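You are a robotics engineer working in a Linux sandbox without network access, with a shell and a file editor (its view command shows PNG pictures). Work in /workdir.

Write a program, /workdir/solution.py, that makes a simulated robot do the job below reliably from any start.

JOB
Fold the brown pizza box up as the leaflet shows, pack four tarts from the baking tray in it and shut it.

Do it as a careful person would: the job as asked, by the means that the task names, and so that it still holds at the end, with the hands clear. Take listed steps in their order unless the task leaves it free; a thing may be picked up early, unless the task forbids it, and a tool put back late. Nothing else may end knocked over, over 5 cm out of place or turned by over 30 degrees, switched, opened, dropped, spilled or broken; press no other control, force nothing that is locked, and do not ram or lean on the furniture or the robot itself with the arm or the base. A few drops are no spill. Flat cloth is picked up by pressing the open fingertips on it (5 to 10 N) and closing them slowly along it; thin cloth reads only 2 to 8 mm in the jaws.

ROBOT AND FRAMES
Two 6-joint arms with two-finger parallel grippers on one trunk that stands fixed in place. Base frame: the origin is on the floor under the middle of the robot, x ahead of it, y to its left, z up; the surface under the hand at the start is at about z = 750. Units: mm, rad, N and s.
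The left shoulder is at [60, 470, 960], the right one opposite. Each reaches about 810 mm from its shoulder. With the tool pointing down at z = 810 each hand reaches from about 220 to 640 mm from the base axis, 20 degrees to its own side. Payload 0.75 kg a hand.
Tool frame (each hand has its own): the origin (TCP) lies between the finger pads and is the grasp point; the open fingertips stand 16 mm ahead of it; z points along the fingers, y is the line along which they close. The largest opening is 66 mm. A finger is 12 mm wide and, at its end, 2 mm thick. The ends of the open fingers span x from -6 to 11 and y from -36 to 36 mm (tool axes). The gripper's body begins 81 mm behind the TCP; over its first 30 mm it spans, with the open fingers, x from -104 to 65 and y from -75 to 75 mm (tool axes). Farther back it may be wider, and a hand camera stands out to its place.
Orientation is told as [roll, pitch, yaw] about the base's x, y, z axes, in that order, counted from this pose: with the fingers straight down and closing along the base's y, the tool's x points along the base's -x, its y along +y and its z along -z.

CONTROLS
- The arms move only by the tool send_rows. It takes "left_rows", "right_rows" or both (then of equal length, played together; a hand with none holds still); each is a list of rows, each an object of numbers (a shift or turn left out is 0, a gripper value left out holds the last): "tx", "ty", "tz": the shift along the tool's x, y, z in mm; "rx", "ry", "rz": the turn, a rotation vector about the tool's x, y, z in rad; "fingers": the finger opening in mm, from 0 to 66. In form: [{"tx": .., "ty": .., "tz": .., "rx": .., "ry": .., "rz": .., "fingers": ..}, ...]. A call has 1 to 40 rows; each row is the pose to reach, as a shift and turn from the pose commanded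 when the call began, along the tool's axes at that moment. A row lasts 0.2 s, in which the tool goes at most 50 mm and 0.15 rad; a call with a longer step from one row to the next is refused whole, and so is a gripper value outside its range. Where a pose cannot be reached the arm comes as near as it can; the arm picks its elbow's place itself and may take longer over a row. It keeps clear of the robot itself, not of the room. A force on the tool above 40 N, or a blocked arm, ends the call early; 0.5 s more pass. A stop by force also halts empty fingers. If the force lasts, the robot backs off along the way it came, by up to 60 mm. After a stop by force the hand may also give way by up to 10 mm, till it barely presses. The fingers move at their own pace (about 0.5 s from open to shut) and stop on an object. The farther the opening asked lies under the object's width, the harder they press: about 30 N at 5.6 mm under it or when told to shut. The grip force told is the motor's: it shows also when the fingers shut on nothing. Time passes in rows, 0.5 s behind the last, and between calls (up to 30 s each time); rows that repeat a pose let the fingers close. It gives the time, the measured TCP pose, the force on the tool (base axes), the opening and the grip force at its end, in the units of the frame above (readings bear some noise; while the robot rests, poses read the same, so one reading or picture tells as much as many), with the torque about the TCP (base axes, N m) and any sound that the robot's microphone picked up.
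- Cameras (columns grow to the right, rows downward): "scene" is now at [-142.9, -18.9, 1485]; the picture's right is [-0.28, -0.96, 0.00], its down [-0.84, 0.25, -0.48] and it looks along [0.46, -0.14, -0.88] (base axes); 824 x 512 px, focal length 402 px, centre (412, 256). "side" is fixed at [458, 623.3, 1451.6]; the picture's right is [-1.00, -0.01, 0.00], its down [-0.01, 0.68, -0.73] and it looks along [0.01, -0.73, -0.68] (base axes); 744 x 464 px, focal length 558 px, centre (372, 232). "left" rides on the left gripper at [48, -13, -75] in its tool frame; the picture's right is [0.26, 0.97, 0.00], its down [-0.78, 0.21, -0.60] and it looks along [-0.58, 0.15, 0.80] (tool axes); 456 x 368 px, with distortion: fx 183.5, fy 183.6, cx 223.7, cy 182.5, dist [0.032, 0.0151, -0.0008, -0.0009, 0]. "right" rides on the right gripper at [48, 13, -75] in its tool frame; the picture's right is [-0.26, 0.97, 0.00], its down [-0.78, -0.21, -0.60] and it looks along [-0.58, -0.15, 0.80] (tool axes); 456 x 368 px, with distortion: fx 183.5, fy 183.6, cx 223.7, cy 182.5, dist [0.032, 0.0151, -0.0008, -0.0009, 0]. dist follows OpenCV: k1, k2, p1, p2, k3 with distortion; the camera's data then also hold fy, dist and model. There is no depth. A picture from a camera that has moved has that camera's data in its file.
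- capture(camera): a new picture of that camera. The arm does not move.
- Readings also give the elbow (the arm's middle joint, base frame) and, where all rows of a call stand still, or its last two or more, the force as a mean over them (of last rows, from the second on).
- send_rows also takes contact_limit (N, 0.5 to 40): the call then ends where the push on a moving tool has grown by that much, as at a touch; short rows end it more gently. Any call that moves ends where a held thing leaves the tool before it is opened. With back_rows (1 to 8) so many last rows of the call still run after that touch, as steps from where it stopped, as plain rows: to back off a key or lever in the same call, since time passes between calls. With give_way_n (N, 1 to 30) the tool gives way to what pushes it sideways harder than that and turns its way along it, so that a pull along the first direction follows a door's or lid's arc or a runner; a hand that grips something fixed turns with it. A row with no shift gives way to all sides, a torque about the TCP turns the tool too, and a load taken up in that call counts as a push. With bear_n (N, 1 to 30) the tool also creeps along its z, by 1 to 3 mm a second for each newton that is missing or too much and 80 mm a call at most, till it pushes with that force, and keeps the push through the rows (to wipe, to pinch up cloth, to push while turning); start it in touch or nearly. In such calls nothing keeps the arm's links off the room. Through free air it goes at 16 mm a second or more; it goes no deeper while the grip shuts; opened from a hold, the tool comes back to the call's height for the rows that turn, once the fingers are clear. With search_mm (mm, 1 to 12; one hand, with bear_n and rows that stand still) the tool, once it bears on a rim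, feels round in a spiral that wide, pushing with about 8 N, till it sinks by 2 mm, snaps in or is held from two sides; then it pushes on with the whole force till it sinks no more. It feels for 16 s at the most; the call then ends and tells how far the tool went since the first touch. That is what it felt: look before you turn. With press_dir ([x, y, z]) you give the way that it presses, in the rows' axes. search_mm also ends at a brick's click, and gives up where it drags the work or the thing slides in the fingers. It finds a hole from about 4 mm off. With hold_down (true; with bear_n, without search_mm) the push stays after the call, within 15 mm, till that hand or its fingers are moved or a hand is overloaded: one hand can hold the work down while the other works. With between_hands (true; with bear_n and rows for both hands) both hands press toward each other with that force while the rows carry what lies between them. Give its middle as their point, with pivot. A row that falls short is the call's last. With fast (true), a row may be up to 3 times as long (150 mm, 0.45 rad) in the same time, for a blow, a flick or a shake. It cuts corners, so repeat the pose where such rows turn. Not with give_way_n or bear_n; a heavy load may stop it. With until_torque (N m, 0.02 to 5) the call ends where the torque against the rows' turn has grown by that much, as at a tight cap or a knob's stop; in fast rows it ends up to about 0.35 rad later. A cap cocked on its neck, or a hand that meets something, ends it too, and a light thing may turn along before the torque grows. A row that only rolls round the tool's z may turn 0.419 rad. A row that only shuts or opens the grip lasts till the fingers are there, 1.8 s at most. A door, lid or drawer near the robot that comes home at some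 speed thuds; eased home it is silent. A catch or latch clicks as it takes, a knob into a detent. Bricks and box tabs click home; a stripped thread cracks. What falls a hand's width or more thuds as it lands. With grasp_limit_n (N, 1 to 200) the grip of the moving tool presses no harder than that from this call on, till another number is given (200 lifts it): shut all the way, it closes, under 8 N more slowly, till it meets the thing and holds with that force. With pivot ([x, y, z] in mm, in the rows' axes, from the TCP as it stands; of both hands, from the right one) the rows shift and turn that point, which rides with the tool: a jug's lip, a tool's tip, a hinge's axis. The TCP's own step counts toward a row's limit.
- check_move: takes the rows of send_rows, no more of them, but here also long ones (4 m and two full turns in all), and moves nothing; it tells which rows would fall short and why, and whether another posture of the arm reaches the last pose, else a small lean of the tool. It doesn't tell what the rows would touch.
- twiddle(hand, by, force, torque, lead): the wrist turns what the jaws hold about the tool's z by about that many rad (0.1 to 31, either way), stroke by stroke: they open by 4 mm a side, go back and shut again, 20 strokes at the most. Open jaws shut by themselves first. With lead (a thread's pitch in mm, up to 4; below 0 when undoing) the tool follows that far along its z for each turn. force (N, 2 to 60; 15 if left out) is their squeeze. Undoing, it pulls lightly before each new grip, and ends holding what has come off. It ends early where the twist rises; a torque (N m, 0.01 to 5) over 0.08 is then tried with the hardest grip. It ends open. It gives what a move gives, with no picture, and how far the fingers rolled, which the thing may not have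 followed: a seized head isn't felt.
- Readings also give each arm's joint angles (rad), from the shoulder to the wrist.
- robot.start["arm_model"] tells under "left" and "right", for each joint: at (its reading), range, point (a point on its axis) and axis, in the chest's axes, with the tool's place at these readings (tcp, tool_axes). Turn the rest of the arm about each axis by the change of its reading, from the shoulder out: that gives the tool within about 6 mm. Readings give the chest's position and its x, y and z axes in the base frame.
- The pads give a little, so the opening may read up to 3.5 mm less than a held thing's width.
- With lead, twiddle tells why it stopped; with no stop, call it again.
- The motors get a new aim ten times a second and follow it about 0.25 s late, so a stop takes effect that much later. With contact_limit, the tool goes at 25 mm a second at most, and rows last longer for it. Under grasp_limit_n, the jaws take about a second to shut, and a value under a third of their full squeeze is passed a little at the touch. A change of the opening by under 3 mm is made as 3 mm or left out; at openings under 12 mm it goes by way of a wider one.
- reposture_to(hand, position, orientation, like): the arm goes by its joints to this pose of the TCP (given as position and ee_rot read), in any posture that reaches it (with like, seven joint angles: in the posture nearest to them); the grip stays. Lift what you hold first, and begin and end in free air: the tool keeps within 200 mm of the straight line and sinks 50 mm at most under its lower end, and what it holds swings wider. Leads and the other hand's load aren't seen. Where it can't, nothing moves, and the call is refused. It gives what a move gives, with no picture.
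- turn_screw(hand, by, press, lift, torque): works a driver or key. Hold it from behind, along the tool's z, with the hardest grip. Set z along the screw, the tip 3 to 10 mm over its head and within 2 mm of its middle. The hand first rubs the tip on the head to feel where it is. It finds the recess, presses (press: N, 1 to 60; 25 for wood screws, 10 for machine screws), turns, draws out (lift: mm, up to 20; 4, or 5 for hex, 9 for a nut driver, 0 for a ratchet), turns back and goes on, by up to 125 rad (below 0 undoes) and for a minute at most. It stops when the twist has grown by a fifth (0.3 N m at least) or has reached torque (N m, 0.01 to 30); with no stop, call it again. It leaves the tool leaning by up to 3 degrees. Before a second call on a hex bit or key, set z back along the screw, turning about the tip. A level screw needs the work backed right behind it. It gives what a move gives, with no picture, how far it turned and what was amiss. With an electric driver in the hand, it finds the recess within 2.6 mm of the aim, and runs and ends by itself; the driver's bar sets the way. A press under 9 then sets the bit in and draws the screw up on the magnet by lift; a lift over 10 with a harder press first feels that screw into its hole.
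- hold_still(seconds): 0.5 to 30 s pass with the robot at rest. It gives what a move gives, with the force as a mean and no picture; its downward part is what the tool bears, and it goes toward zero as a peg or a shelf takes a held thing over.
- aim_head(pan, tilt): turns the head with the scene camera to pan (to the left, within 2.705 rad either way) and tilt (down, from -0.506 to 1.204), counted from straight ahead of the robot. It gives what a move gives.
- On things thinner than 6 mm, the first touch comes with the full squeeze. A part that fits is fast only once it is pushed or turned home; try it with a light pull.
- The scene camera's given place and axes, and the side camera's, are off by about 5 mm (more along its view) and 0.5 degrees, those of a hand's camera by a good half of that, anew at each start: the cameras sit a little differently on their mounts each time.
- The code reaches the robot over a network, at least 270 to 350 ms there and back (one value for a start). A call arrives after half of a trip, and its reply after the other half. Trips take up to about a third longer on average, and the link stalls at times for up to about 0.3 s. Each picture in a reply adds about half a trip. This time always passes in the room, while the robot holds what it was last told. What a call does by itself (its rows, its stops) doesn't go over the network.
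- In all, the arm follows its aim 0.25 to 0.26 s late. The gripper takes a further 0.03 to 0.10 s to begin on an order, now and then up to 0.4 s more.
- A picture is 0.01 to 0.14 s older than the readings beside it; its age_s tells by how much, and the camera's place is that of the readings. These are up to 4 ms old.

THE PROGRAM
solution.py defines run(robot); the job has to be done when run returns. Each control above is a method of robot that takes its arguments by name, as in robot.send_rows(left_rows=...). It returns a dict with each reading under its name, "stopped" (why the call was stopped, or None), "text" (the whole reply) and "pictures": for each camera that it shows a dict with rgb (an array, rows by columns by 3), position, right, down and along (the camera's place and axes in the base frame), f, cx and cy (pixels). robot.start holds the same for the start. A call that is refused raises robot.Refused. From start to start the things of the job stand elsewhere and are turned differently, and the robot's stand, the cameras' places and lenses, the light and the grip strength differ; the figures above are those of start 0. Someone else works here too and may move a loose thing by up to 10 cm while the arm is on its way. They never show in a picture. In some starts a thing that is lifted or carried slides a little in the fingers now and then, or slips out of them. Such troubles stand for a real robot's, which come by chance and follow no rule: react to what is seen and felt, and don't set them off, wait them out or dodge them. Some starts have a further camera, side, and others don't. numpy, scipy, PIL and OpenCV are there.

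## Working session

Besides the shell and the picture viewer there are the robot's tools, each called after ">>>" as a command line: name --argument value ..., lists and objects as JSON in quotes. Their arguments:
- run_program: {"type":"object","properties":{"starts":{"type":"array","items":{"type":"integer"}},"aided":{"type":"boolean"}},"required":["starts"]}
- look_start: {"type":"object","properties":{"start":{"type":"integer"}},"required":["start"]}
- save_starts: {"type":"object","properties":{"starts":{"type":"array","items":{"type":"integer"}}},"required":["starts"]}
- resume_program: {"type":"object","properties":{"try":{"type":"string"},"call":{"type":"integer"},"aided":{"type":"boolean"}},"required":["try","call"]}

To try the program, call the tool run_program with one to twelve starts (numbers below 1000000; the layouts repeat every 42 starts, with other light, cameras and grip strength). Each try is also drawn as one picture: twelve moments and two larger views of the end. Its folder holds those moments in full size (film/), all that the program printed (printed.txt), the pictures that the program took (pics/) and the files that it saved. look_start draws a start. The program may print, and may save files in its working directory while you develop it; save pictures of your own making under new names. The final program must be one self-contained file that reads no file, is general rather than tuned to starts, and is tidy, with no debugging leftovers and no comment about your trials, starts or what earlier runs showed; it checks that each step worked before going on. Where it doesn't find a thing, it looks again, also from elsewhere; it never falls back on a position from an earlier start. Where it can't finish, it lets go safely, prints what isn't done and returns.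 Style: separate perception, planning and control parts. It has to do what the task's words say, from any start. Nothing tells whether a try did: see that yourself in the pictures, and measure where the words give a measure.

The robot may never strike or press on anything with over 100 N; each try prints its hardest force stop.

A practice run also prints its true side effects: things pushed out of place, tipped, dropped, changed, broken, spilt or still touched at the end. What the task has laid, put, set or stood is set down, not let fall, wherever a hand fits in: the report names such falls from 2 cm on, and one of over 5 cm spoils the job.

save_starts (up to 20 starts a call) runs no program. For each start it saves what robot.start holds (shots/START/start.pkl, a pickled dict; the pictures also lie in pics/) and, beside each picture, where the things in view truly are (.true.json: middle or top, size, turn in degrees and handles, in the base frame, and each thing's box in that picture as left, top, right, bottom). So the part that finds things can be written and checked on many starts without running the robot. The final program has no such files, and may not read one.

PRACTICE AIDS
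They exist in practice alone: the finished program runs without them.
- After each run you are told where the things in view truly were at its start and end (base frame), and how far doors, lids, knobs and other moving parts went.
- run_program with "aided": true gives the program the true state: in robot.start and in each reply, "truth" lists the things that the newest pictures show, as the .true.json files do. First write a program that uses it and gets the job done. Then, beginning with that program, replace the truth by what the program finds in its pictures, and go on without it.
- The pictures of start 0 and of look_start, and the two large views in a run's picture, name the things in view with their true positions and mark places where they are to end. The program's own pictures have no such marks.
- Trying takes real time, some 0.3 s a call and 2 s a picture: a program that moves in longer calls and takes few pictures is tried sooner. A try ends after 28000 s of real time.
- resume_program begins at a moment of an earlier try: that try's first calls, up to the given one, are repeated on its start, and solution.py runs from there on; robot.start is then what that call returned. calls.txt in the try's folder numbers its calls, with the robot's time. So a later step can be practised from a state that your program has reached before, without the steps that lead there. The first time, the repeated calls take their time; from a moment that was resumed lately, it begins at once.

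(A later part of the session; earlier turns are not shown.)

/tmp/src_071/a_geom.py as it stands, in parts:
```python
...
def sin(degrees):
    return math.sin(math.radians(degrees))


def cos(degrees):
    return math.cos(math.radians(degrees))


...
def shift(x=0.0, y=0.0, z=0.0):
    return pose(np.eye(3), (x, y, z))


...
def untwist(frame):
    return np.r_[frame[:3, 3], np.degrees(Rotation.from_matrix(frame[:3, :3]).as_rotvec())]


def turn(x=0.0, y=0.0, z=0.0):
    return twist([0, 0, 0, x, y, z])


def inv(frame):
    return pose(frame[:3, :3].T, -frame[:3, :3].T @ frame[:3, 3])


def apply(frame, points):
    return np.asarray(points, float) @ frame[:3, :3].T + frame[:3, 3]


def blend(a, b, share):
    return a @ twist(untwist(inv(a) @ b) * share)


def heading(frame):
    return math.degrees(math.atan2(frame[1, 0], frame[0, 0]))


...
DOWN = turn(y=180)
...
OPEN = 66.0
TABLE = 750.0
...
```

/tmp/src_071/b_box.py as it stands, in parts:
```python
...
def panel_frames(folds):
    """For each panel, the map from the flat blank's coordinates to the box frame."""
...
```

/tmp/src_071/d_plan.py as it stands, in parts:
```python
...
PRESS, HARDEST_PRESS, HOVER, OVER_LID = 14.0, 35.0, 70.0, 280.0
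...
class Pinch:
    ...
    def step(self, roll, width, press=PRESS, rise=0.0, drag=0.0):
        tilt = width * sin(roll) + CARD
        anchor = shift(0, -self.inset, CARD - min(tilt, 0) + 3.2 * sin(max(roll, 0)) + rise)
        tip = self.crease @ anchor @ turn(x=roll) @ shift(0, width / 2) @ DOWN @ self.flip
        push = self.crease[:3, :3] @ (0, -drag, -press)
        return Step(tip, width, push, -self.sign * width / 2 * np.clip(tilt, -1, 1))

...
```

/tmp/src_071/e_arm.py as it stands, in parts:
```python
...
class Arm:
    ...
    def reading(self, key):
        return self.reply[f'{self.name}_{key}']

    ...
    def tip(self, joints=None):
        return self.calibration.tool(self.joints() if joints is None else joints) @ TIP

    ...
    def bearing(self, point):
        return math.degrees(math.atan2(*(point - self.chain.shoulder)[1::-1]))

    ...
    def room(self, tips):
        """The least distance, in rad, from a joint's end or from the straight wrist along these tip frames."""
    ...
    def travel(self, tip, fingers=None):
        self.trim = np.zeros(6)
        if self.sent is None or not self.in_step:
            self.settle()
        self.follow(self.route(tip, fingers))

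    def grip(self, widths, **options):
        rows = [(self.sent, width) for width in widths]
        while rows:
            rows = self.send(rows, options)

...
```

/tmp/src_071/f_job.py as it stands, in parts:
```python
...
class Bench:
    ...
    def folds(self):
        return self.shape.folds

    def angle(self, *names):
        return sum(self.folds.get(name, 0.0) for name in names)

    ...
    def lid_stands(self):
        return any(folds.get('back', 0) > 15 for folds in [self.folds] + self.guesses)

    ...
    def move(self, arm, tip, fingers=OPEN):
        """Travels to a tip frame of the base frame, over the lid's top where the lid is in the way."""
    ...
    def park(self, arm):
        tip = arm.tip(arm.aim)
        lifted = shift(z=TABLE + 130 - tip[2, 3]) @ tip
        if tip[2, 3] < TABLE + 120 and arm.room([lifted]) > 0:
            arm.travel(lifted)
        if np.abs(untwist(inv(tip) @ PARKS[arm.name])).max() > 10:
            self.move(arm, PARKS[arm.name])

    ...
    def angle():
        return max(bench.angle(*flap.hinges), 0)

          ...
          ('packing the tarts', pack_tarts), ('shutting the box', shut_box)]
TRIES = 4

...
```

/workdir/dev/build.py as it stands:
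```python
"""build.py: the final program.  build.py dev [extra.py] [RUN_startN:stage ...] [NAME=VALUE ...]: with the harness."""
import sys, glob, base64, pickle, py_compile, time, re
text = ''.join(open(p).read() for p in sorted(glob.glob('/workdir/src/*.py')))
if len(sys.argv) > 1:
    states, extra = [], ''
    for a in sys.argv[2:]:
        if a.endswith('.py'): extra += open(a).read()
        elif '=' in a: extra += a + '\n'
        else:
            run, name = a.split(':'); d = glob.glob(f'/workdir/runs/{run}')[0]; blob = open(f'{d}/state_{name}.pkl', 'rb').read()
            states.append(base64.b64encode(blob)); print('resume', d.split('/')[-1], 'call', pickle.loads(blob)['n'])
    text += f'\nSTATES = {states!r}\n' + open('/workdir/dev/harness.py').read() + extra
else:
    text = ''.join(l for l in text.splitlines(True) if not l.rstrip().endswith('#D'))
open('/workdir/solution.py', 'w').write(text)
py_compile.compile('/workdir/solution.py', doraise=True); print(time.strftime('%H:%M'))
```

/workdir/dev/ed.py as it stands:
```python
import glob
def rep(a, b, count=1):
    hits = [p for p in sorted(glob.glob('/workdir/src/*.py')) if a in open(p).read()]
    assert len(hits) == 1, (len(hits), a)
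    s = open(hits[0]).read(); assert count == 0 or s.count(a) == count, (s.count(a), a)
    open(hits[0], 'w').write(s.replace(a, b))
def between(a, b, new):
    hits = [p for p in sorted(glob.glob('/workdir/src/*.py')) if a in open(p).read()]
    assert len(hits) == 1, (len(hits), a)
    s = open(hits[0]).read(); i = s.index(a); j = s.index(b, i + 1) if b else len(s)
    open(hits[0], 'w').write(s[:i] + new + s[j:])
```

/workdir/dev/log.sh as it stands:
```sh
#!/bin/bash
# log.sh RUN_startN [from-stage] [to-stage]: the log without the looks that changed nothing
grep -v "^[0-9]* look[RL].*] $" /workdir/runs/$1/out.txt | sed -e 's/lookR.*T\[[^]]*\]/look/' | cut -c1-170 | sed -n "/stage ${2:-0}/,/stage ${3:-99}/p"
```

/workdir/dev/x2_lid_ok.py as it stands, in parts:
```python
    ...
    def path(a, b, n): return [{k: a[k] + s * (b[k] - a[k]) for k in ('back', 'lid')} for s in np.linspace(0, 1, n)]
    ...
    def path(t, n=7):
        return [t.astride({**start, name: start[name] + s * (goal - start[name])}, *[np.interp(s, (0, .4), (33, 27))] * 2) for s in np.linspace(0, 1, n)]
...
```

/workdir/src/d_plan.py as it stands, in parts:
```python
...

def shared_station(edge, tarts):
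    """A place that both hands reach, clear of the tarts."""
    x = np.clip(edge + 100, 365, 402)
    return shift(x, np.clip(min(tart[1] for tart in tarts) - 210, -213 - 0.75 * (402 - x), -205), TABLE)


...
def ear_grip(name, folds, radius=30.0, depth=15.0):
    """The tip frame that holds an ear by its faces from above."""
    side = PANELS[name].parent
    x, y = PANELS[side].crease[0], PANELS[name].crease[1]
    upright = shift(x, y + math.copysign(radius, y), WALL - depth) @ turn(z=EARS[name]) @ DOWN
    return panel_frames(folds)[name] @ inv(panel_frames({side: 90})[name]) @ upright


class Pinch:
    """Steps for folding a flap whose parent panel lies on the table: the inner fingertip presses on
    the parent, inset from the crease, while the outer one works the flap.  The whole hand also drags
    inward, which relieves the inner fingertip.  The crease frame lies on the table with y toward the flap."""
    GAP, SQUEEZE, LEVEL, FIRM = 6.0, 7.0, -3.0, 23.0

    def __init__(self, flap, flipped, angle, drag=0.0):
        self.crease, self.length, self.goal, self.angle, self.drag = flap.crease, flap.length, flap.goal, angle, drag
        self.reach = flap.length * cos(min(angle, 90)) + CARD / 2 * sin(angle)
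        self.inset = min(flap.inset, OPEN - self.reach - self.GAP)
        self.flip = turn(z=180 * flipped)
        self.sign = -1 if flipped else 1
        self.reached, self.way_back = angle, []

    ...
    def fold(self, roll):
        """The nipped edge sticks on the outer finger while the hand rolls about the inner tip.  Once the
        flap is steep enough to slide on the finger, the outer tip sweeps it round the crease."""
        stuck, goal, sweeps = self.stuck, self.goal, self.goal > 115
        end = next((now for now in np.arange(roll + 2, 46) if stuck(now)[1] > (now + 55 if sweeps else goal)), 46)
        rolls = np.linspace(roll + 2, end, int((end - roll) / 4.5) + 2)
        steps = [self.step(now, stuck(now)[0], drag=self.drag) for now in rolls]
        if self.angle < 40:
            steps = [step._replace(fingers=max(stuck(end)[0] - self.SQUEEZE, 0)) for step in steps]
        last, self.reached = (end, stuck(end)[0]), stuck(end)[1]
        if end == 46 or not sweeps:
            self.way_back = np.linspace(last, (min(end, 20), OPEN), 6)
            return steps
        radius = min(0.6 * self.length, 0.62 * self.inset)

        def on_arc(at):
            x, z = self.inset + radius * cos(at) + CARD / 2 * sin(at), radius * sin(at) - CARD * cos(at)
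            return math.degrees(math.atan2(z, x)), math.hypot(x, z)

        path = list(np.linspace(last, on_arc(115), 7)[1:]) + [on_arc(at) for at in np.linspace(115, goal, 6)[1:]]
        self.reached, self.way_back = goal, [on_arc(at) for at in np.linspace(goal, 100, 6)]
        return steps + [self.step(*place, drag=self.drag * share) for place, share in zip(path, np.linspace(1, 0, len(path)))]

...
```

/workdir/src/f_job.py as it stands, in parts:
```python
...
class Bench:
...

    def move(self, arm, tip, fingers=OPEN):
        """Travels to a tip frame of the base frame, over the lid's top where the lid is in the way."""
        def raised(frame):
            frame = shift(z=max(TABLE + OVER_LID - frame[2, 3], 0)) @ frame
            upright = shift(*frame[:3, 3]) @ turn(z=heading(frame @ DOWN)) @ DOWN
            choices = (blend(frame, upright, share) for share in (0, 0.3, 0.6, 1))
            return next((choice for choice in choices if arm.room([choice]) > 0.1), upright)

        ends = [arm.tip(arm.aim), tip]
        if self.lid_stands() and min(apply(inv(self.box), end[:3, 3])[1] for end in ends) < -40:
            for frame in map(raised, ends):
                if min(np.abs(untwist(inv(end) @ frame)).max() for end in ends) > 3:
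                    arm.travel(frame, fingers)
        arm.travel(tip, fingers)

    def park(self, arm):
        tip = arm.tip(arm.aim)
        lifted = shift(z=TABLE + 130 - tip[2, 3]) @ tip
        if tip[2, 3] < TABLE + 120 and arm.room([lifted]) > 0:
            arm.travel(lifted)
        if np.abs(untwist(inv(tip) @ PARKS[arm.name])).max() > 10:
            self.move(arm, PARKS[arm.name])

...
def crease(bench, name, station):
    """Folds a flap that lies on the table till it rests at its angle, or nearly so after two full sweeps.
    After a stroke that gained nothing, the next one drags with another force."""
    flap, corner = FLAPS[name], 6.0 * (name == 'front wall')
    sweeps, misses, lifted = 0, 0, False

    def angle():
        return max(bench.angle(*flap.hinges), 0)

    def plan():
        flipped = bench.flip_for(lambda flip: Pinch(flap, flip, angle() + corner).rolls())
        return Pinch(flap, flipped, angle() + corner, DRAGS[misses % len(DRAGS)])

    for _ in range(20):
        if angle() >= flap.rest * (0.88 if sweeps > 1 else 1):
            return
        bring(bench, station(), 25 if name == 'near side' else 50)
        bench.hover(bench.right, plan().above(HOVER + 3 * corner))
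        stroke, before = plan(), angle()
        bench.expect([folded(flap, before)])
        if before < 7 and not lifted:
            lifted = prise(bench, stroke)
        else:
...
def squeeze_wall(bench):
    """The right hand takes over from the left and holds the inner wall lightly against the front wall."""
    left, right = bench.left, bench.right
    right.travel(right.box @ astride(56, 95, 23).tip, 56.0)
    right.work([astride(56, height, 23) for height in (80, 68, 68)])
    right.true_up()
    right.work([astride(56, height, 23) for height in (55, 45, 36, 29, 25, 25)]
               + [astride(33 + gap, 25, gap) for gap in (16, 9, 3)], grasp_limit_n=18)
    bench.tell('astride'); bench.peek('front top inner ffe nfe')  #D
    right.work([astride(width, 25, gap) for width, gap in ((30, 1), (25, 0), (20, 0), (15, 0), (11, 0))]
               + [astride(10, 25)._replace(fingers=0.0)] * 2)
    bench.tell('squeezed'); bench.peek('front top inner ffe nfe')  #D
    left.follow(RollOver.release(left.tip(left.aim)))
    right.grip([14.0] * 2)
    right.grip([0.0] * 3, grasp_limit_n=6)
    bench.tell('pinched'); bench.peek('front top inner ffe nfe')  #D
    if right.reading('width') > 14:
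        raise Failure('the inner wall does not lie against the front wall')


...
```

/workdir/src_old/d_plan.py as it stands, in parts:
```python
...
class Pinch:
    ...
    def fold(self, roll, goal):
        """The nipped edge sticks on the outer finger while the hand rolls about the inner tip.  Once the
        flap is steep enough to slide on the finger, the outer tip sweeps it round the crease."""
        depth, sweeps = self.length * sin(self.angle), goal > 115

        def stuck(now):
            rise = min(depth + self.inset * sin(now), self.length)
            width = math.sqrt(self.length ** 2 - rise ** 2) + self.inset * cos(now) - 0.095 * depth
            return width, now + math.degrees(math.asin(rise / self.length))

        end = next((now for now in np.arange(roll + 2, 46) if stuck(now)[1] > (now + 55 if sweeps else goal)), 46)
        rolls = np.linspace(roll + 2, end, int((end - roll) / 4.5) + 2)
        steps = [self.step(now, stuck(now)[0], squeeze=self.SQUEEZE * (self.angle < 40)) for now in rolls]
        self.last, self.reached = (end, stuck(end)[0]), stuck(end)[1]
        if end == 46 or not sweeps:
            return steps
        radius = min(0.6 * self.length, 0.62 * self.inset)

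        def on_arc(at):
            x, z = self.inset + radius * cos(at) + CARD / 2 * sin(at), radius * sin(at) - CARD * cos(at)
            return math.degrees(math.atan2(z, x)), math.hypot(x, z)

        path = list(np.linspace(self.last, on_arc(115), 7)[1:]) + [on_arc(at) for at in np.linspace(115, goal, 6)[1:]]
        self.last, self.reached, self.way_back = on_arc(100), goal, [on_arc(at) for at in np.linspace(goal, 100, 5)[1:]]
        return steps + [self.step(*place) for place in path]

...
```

```bash
cd /workdir && cat > /tmp/e.py <<'EOF'
import sys; sys.path.insert(0,'dev')
from ed import *
# A
between('''    def move(self, arm, tip, fingers=OPEN):''', '''    def park(self, arm):''', '''    def move(self, arm, tip, fingers=OPEN):
        """Travels to a tip frame of the base frame, over the lid's top where the lid is in the way."""
        ends = [arm.tip(arm.aim), tip]
        if self.lid_stands() and min(apply(inv(self.box), end[:3, 3])[1] for end in ends) < -40:
            for end in ends:
                ways = over_lid(end, arm.bearing(end[:3, 3]))
                frame = next((way for way in ways if arm.room([way]) > 0.1), end)
                if min(np.abs(untwist(inv(each) @ frame)).max() for each in ends) > 3:
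                    arm.travel(frame, fingers)
        arm.travel(tip, fingers)

''')
rep('''def shared_station(edge, tarts):''', '''def over_lid(tip, bearing):
    """Tip frames above the standing lid, the nearest to this one first: more upright, then nearer to the shoulder."""
    raised = shift(z=max(TABLE + OVER_LID - tip[2, 3], 0)) @ tip
    upright = shift(*raised[:3, 3]) @ turn(z=heading(raised @ DOWN)) @ DOWN
    return ([blend(raised, upright, share) for share in (0, 0.3, 0.6, 1)]
            + [shift(-back * cos(bearing), -back * sin(bearing)) @ upright for back in range(25, 250, 25)])


def shared_station(edge, tarts):''')
# B
rep('''    """Folds a flap that lies on the table till it rests at its angle, or nearly so after two full sweeps.''',
    '''    """Folds a flap that lies on the table till it rests at its angle, or nearly so after several full sweeps.''')
rep('''        if angle() >= flap.rest * (0.88 if sweeps > 1 else 1):''', '''        if angle() >= flap.rest * np.interp(sweeps, (1, 2, 5), (1, 0.95, 0.85)):''')
rep('''    return panel_frames(folds)[name] @ inv(panel_frames({side: 90})[name]) @ upright''',
    '''    return panel_frames({**folds, side: max(folds[side], 80)})[name] @ inv(panel_frames({side: 90})[name]) @ upright''')
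# C
rep('''    right.grip([0.0] * 3, grasp_limit_n=6)''', '''    right.grip([0.0] * 3, grasp_limit_n=8)''')
rep('''    if right.reading('width') > 14:''', '''    if right.reading('width') > 17:''')
# D
rep('''        self.crease, self.length, self.goal, self.angle, self.drag = flap.crease, flap.length, flap.goal, angle, drag''',
    '''        self.crease, self.length, self.goal, self.angle = flap.crease, flap.length, flap.goal, angle
        self.drag = drag if angle < 40 else 0.0''')
rep('''        return steps + [self.step(*place, drag=self.drag * share) for place, share in zip(path, np.linspace(1, 0, len(path)))]''',
    '''        return steps + [self.step(*place) for place in path]''')
rep('''    the parent, inset from the crease, while the outer one works the flap.  The whole hand also drags
    inward, which relieves the inner fingertip.  The crease frame lies on the table with y toward the flap."""''',
'''    the parent, inset from the crease, while the outer one works the flap.  On a low flap the whole hand also
    drags inward, which relieves the inner fingertip.  The crease frame lies on the table with y toward the flap."""''')
EOF
python3 /tmp/e.py && grep -n "def cos\|def sin" -A2 src/a_geom.py && python3 dev/build.py dev PEEK=False && for s in 0 1 3 8 10; do python3 dev/dry.py $s 2>&1 | tail -4 & done; wait; dev/log.sh 071_start17 1 2 | sed -n 1,45p
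```

```text
21:def sin(degrees):
22-    return math.sin(math.radians(degrees))
23-
--
25:def cos(degrees):
26-    return math.cos(math.radians(degrees))
27-
03:38
0 sim time 1080
8 sim time 1105
10 sim time 1093
3 sim time 1105
1 sim time 1104
== stage 1 folding the sides call 14 t30
30 nip -1.8 d5 in [-12 2] /12 out [47 -0] w59 g8 F [-1 -1 26]
32 regrip in [-12 2] /11 out [47 6] w59 g13 F [-2 8 25]
33 peek [424 -254 8] fs=0 front=0 inner=-0 ns=8 top=-0
34 lifted in [-11 3] /11 out [39 28] w56 g14 F [-2 9 28]
35 peek [424 -254 8] fs=0 front=0 inner=-0 ns=36 top=-0
38 look ns=12(14)
43 nip d5 in [-8 2] /13 out [49 1] w56 g8 F [1 -2 13]
44 swept 68 in [-10 3] /10 out [22 34] w44 g0 F [-2 5 25]
45 peek [436 -253 7] 
54 nip d8 in [-9 2] /13 out [49 2] w58 g10 F [-1 -1 15]
   STOP 55 stopped in row 12 (right hand): the held thing left the tool; the comm [-1.6, -1.2, 9.3]
57 swept 70 in [-19 4] /12 out [11 33] w42 g0 F [-1 6 10]
58 peek [453 -253 7] ns=23
62 look ns=30(23)
64 look ns=31(23)
67 nip d8 in [-11 2] /18 out [44 2] w56 g8 F [-0 -1 13]
68 swept 94 in [-21 5] /16 out [8 33] w40 g10 F [-2 8 19]
69 peek [469 -255 6] ns=66
73 look ns=36(30)
75 look ns=38(30)
78 nip d8 in [-16 2] /21 out [40 2] w55 g6 F [1 -2 15]
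   STOP 79 stopped in row 20 (right hand): the force on the tool passed its limit [-1.9, -1.9, 3.8]
80 TROUBLE the right arm was stopped in row 20 (right hand): the force on the tool passed its limit at 43 N (the readings are from after the stop); the commanded pinch:14
81 peek [487 -254 7] ns=61
89 scan 0.79 [488 -267 8] T[495 -253 6]
102 nip d5 in [-16 2] /21 out [39 1] w56 g8 F [-1 -1 15]
103 swept 156 in [-23 3] /19 out [-12 12] w14 g0 F [-1 0 24]
104 peek [513 -317 7] ns=111
   STOP 106 stopped in row 1 (right hand): the held thing left the tool; the comma [-0.6, -0.4, 5.9]
111 look ns=69(64)
117 swept 156 in [-41 3] /41 out [-22 16] w23 g2 F [-1 1 24]
118 peek [516 -317 7] ns=137
123 look ns=83(81)
141 nip -2.4 d5 in [-11 2] /12 out [48 -0] w60 g8 F [0 -4 23]
143 regrip in [-13 3] /12 out [46 7] w59 g14 F [-2 9 20]
144 peek [421 -283 1] fs=9 front=0 inner=0 ns=81 top=0
145 lifted in [-12 3] /12 out [26 21] w42 g0 F [-1 6 16]
146 peek [415 -284 1] fs=10 front=0 inner=-0 ns=81 top=-0
149 look fs=7(10)
154 nip d5 in [-13 2] /12 out [49 1] w62 g10 F [1 -1 17]
155 swept 67 in [-17 3] /15 out [15 35] w45 g0 F [1 2 17]
156 peek [398 -285 1] fs=21
160 look fs=15(20)
165 nip d5 in [-11 2] /14 out [46 2] w57 g11 F [2 -4 19]
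```

```bash
cd /workdir && sed -i 's/^TRIES = 4/TRIES = 6/' src/f_job.py && python3 dev/build.py dev MAX_TROUBLES=8 && python3 dev/dry.py 2 | tail -2 && rm -rf /tmp/src_072 && cp -r src /tmp/src_072
```

```text
03:39
2 sim time 1119
```

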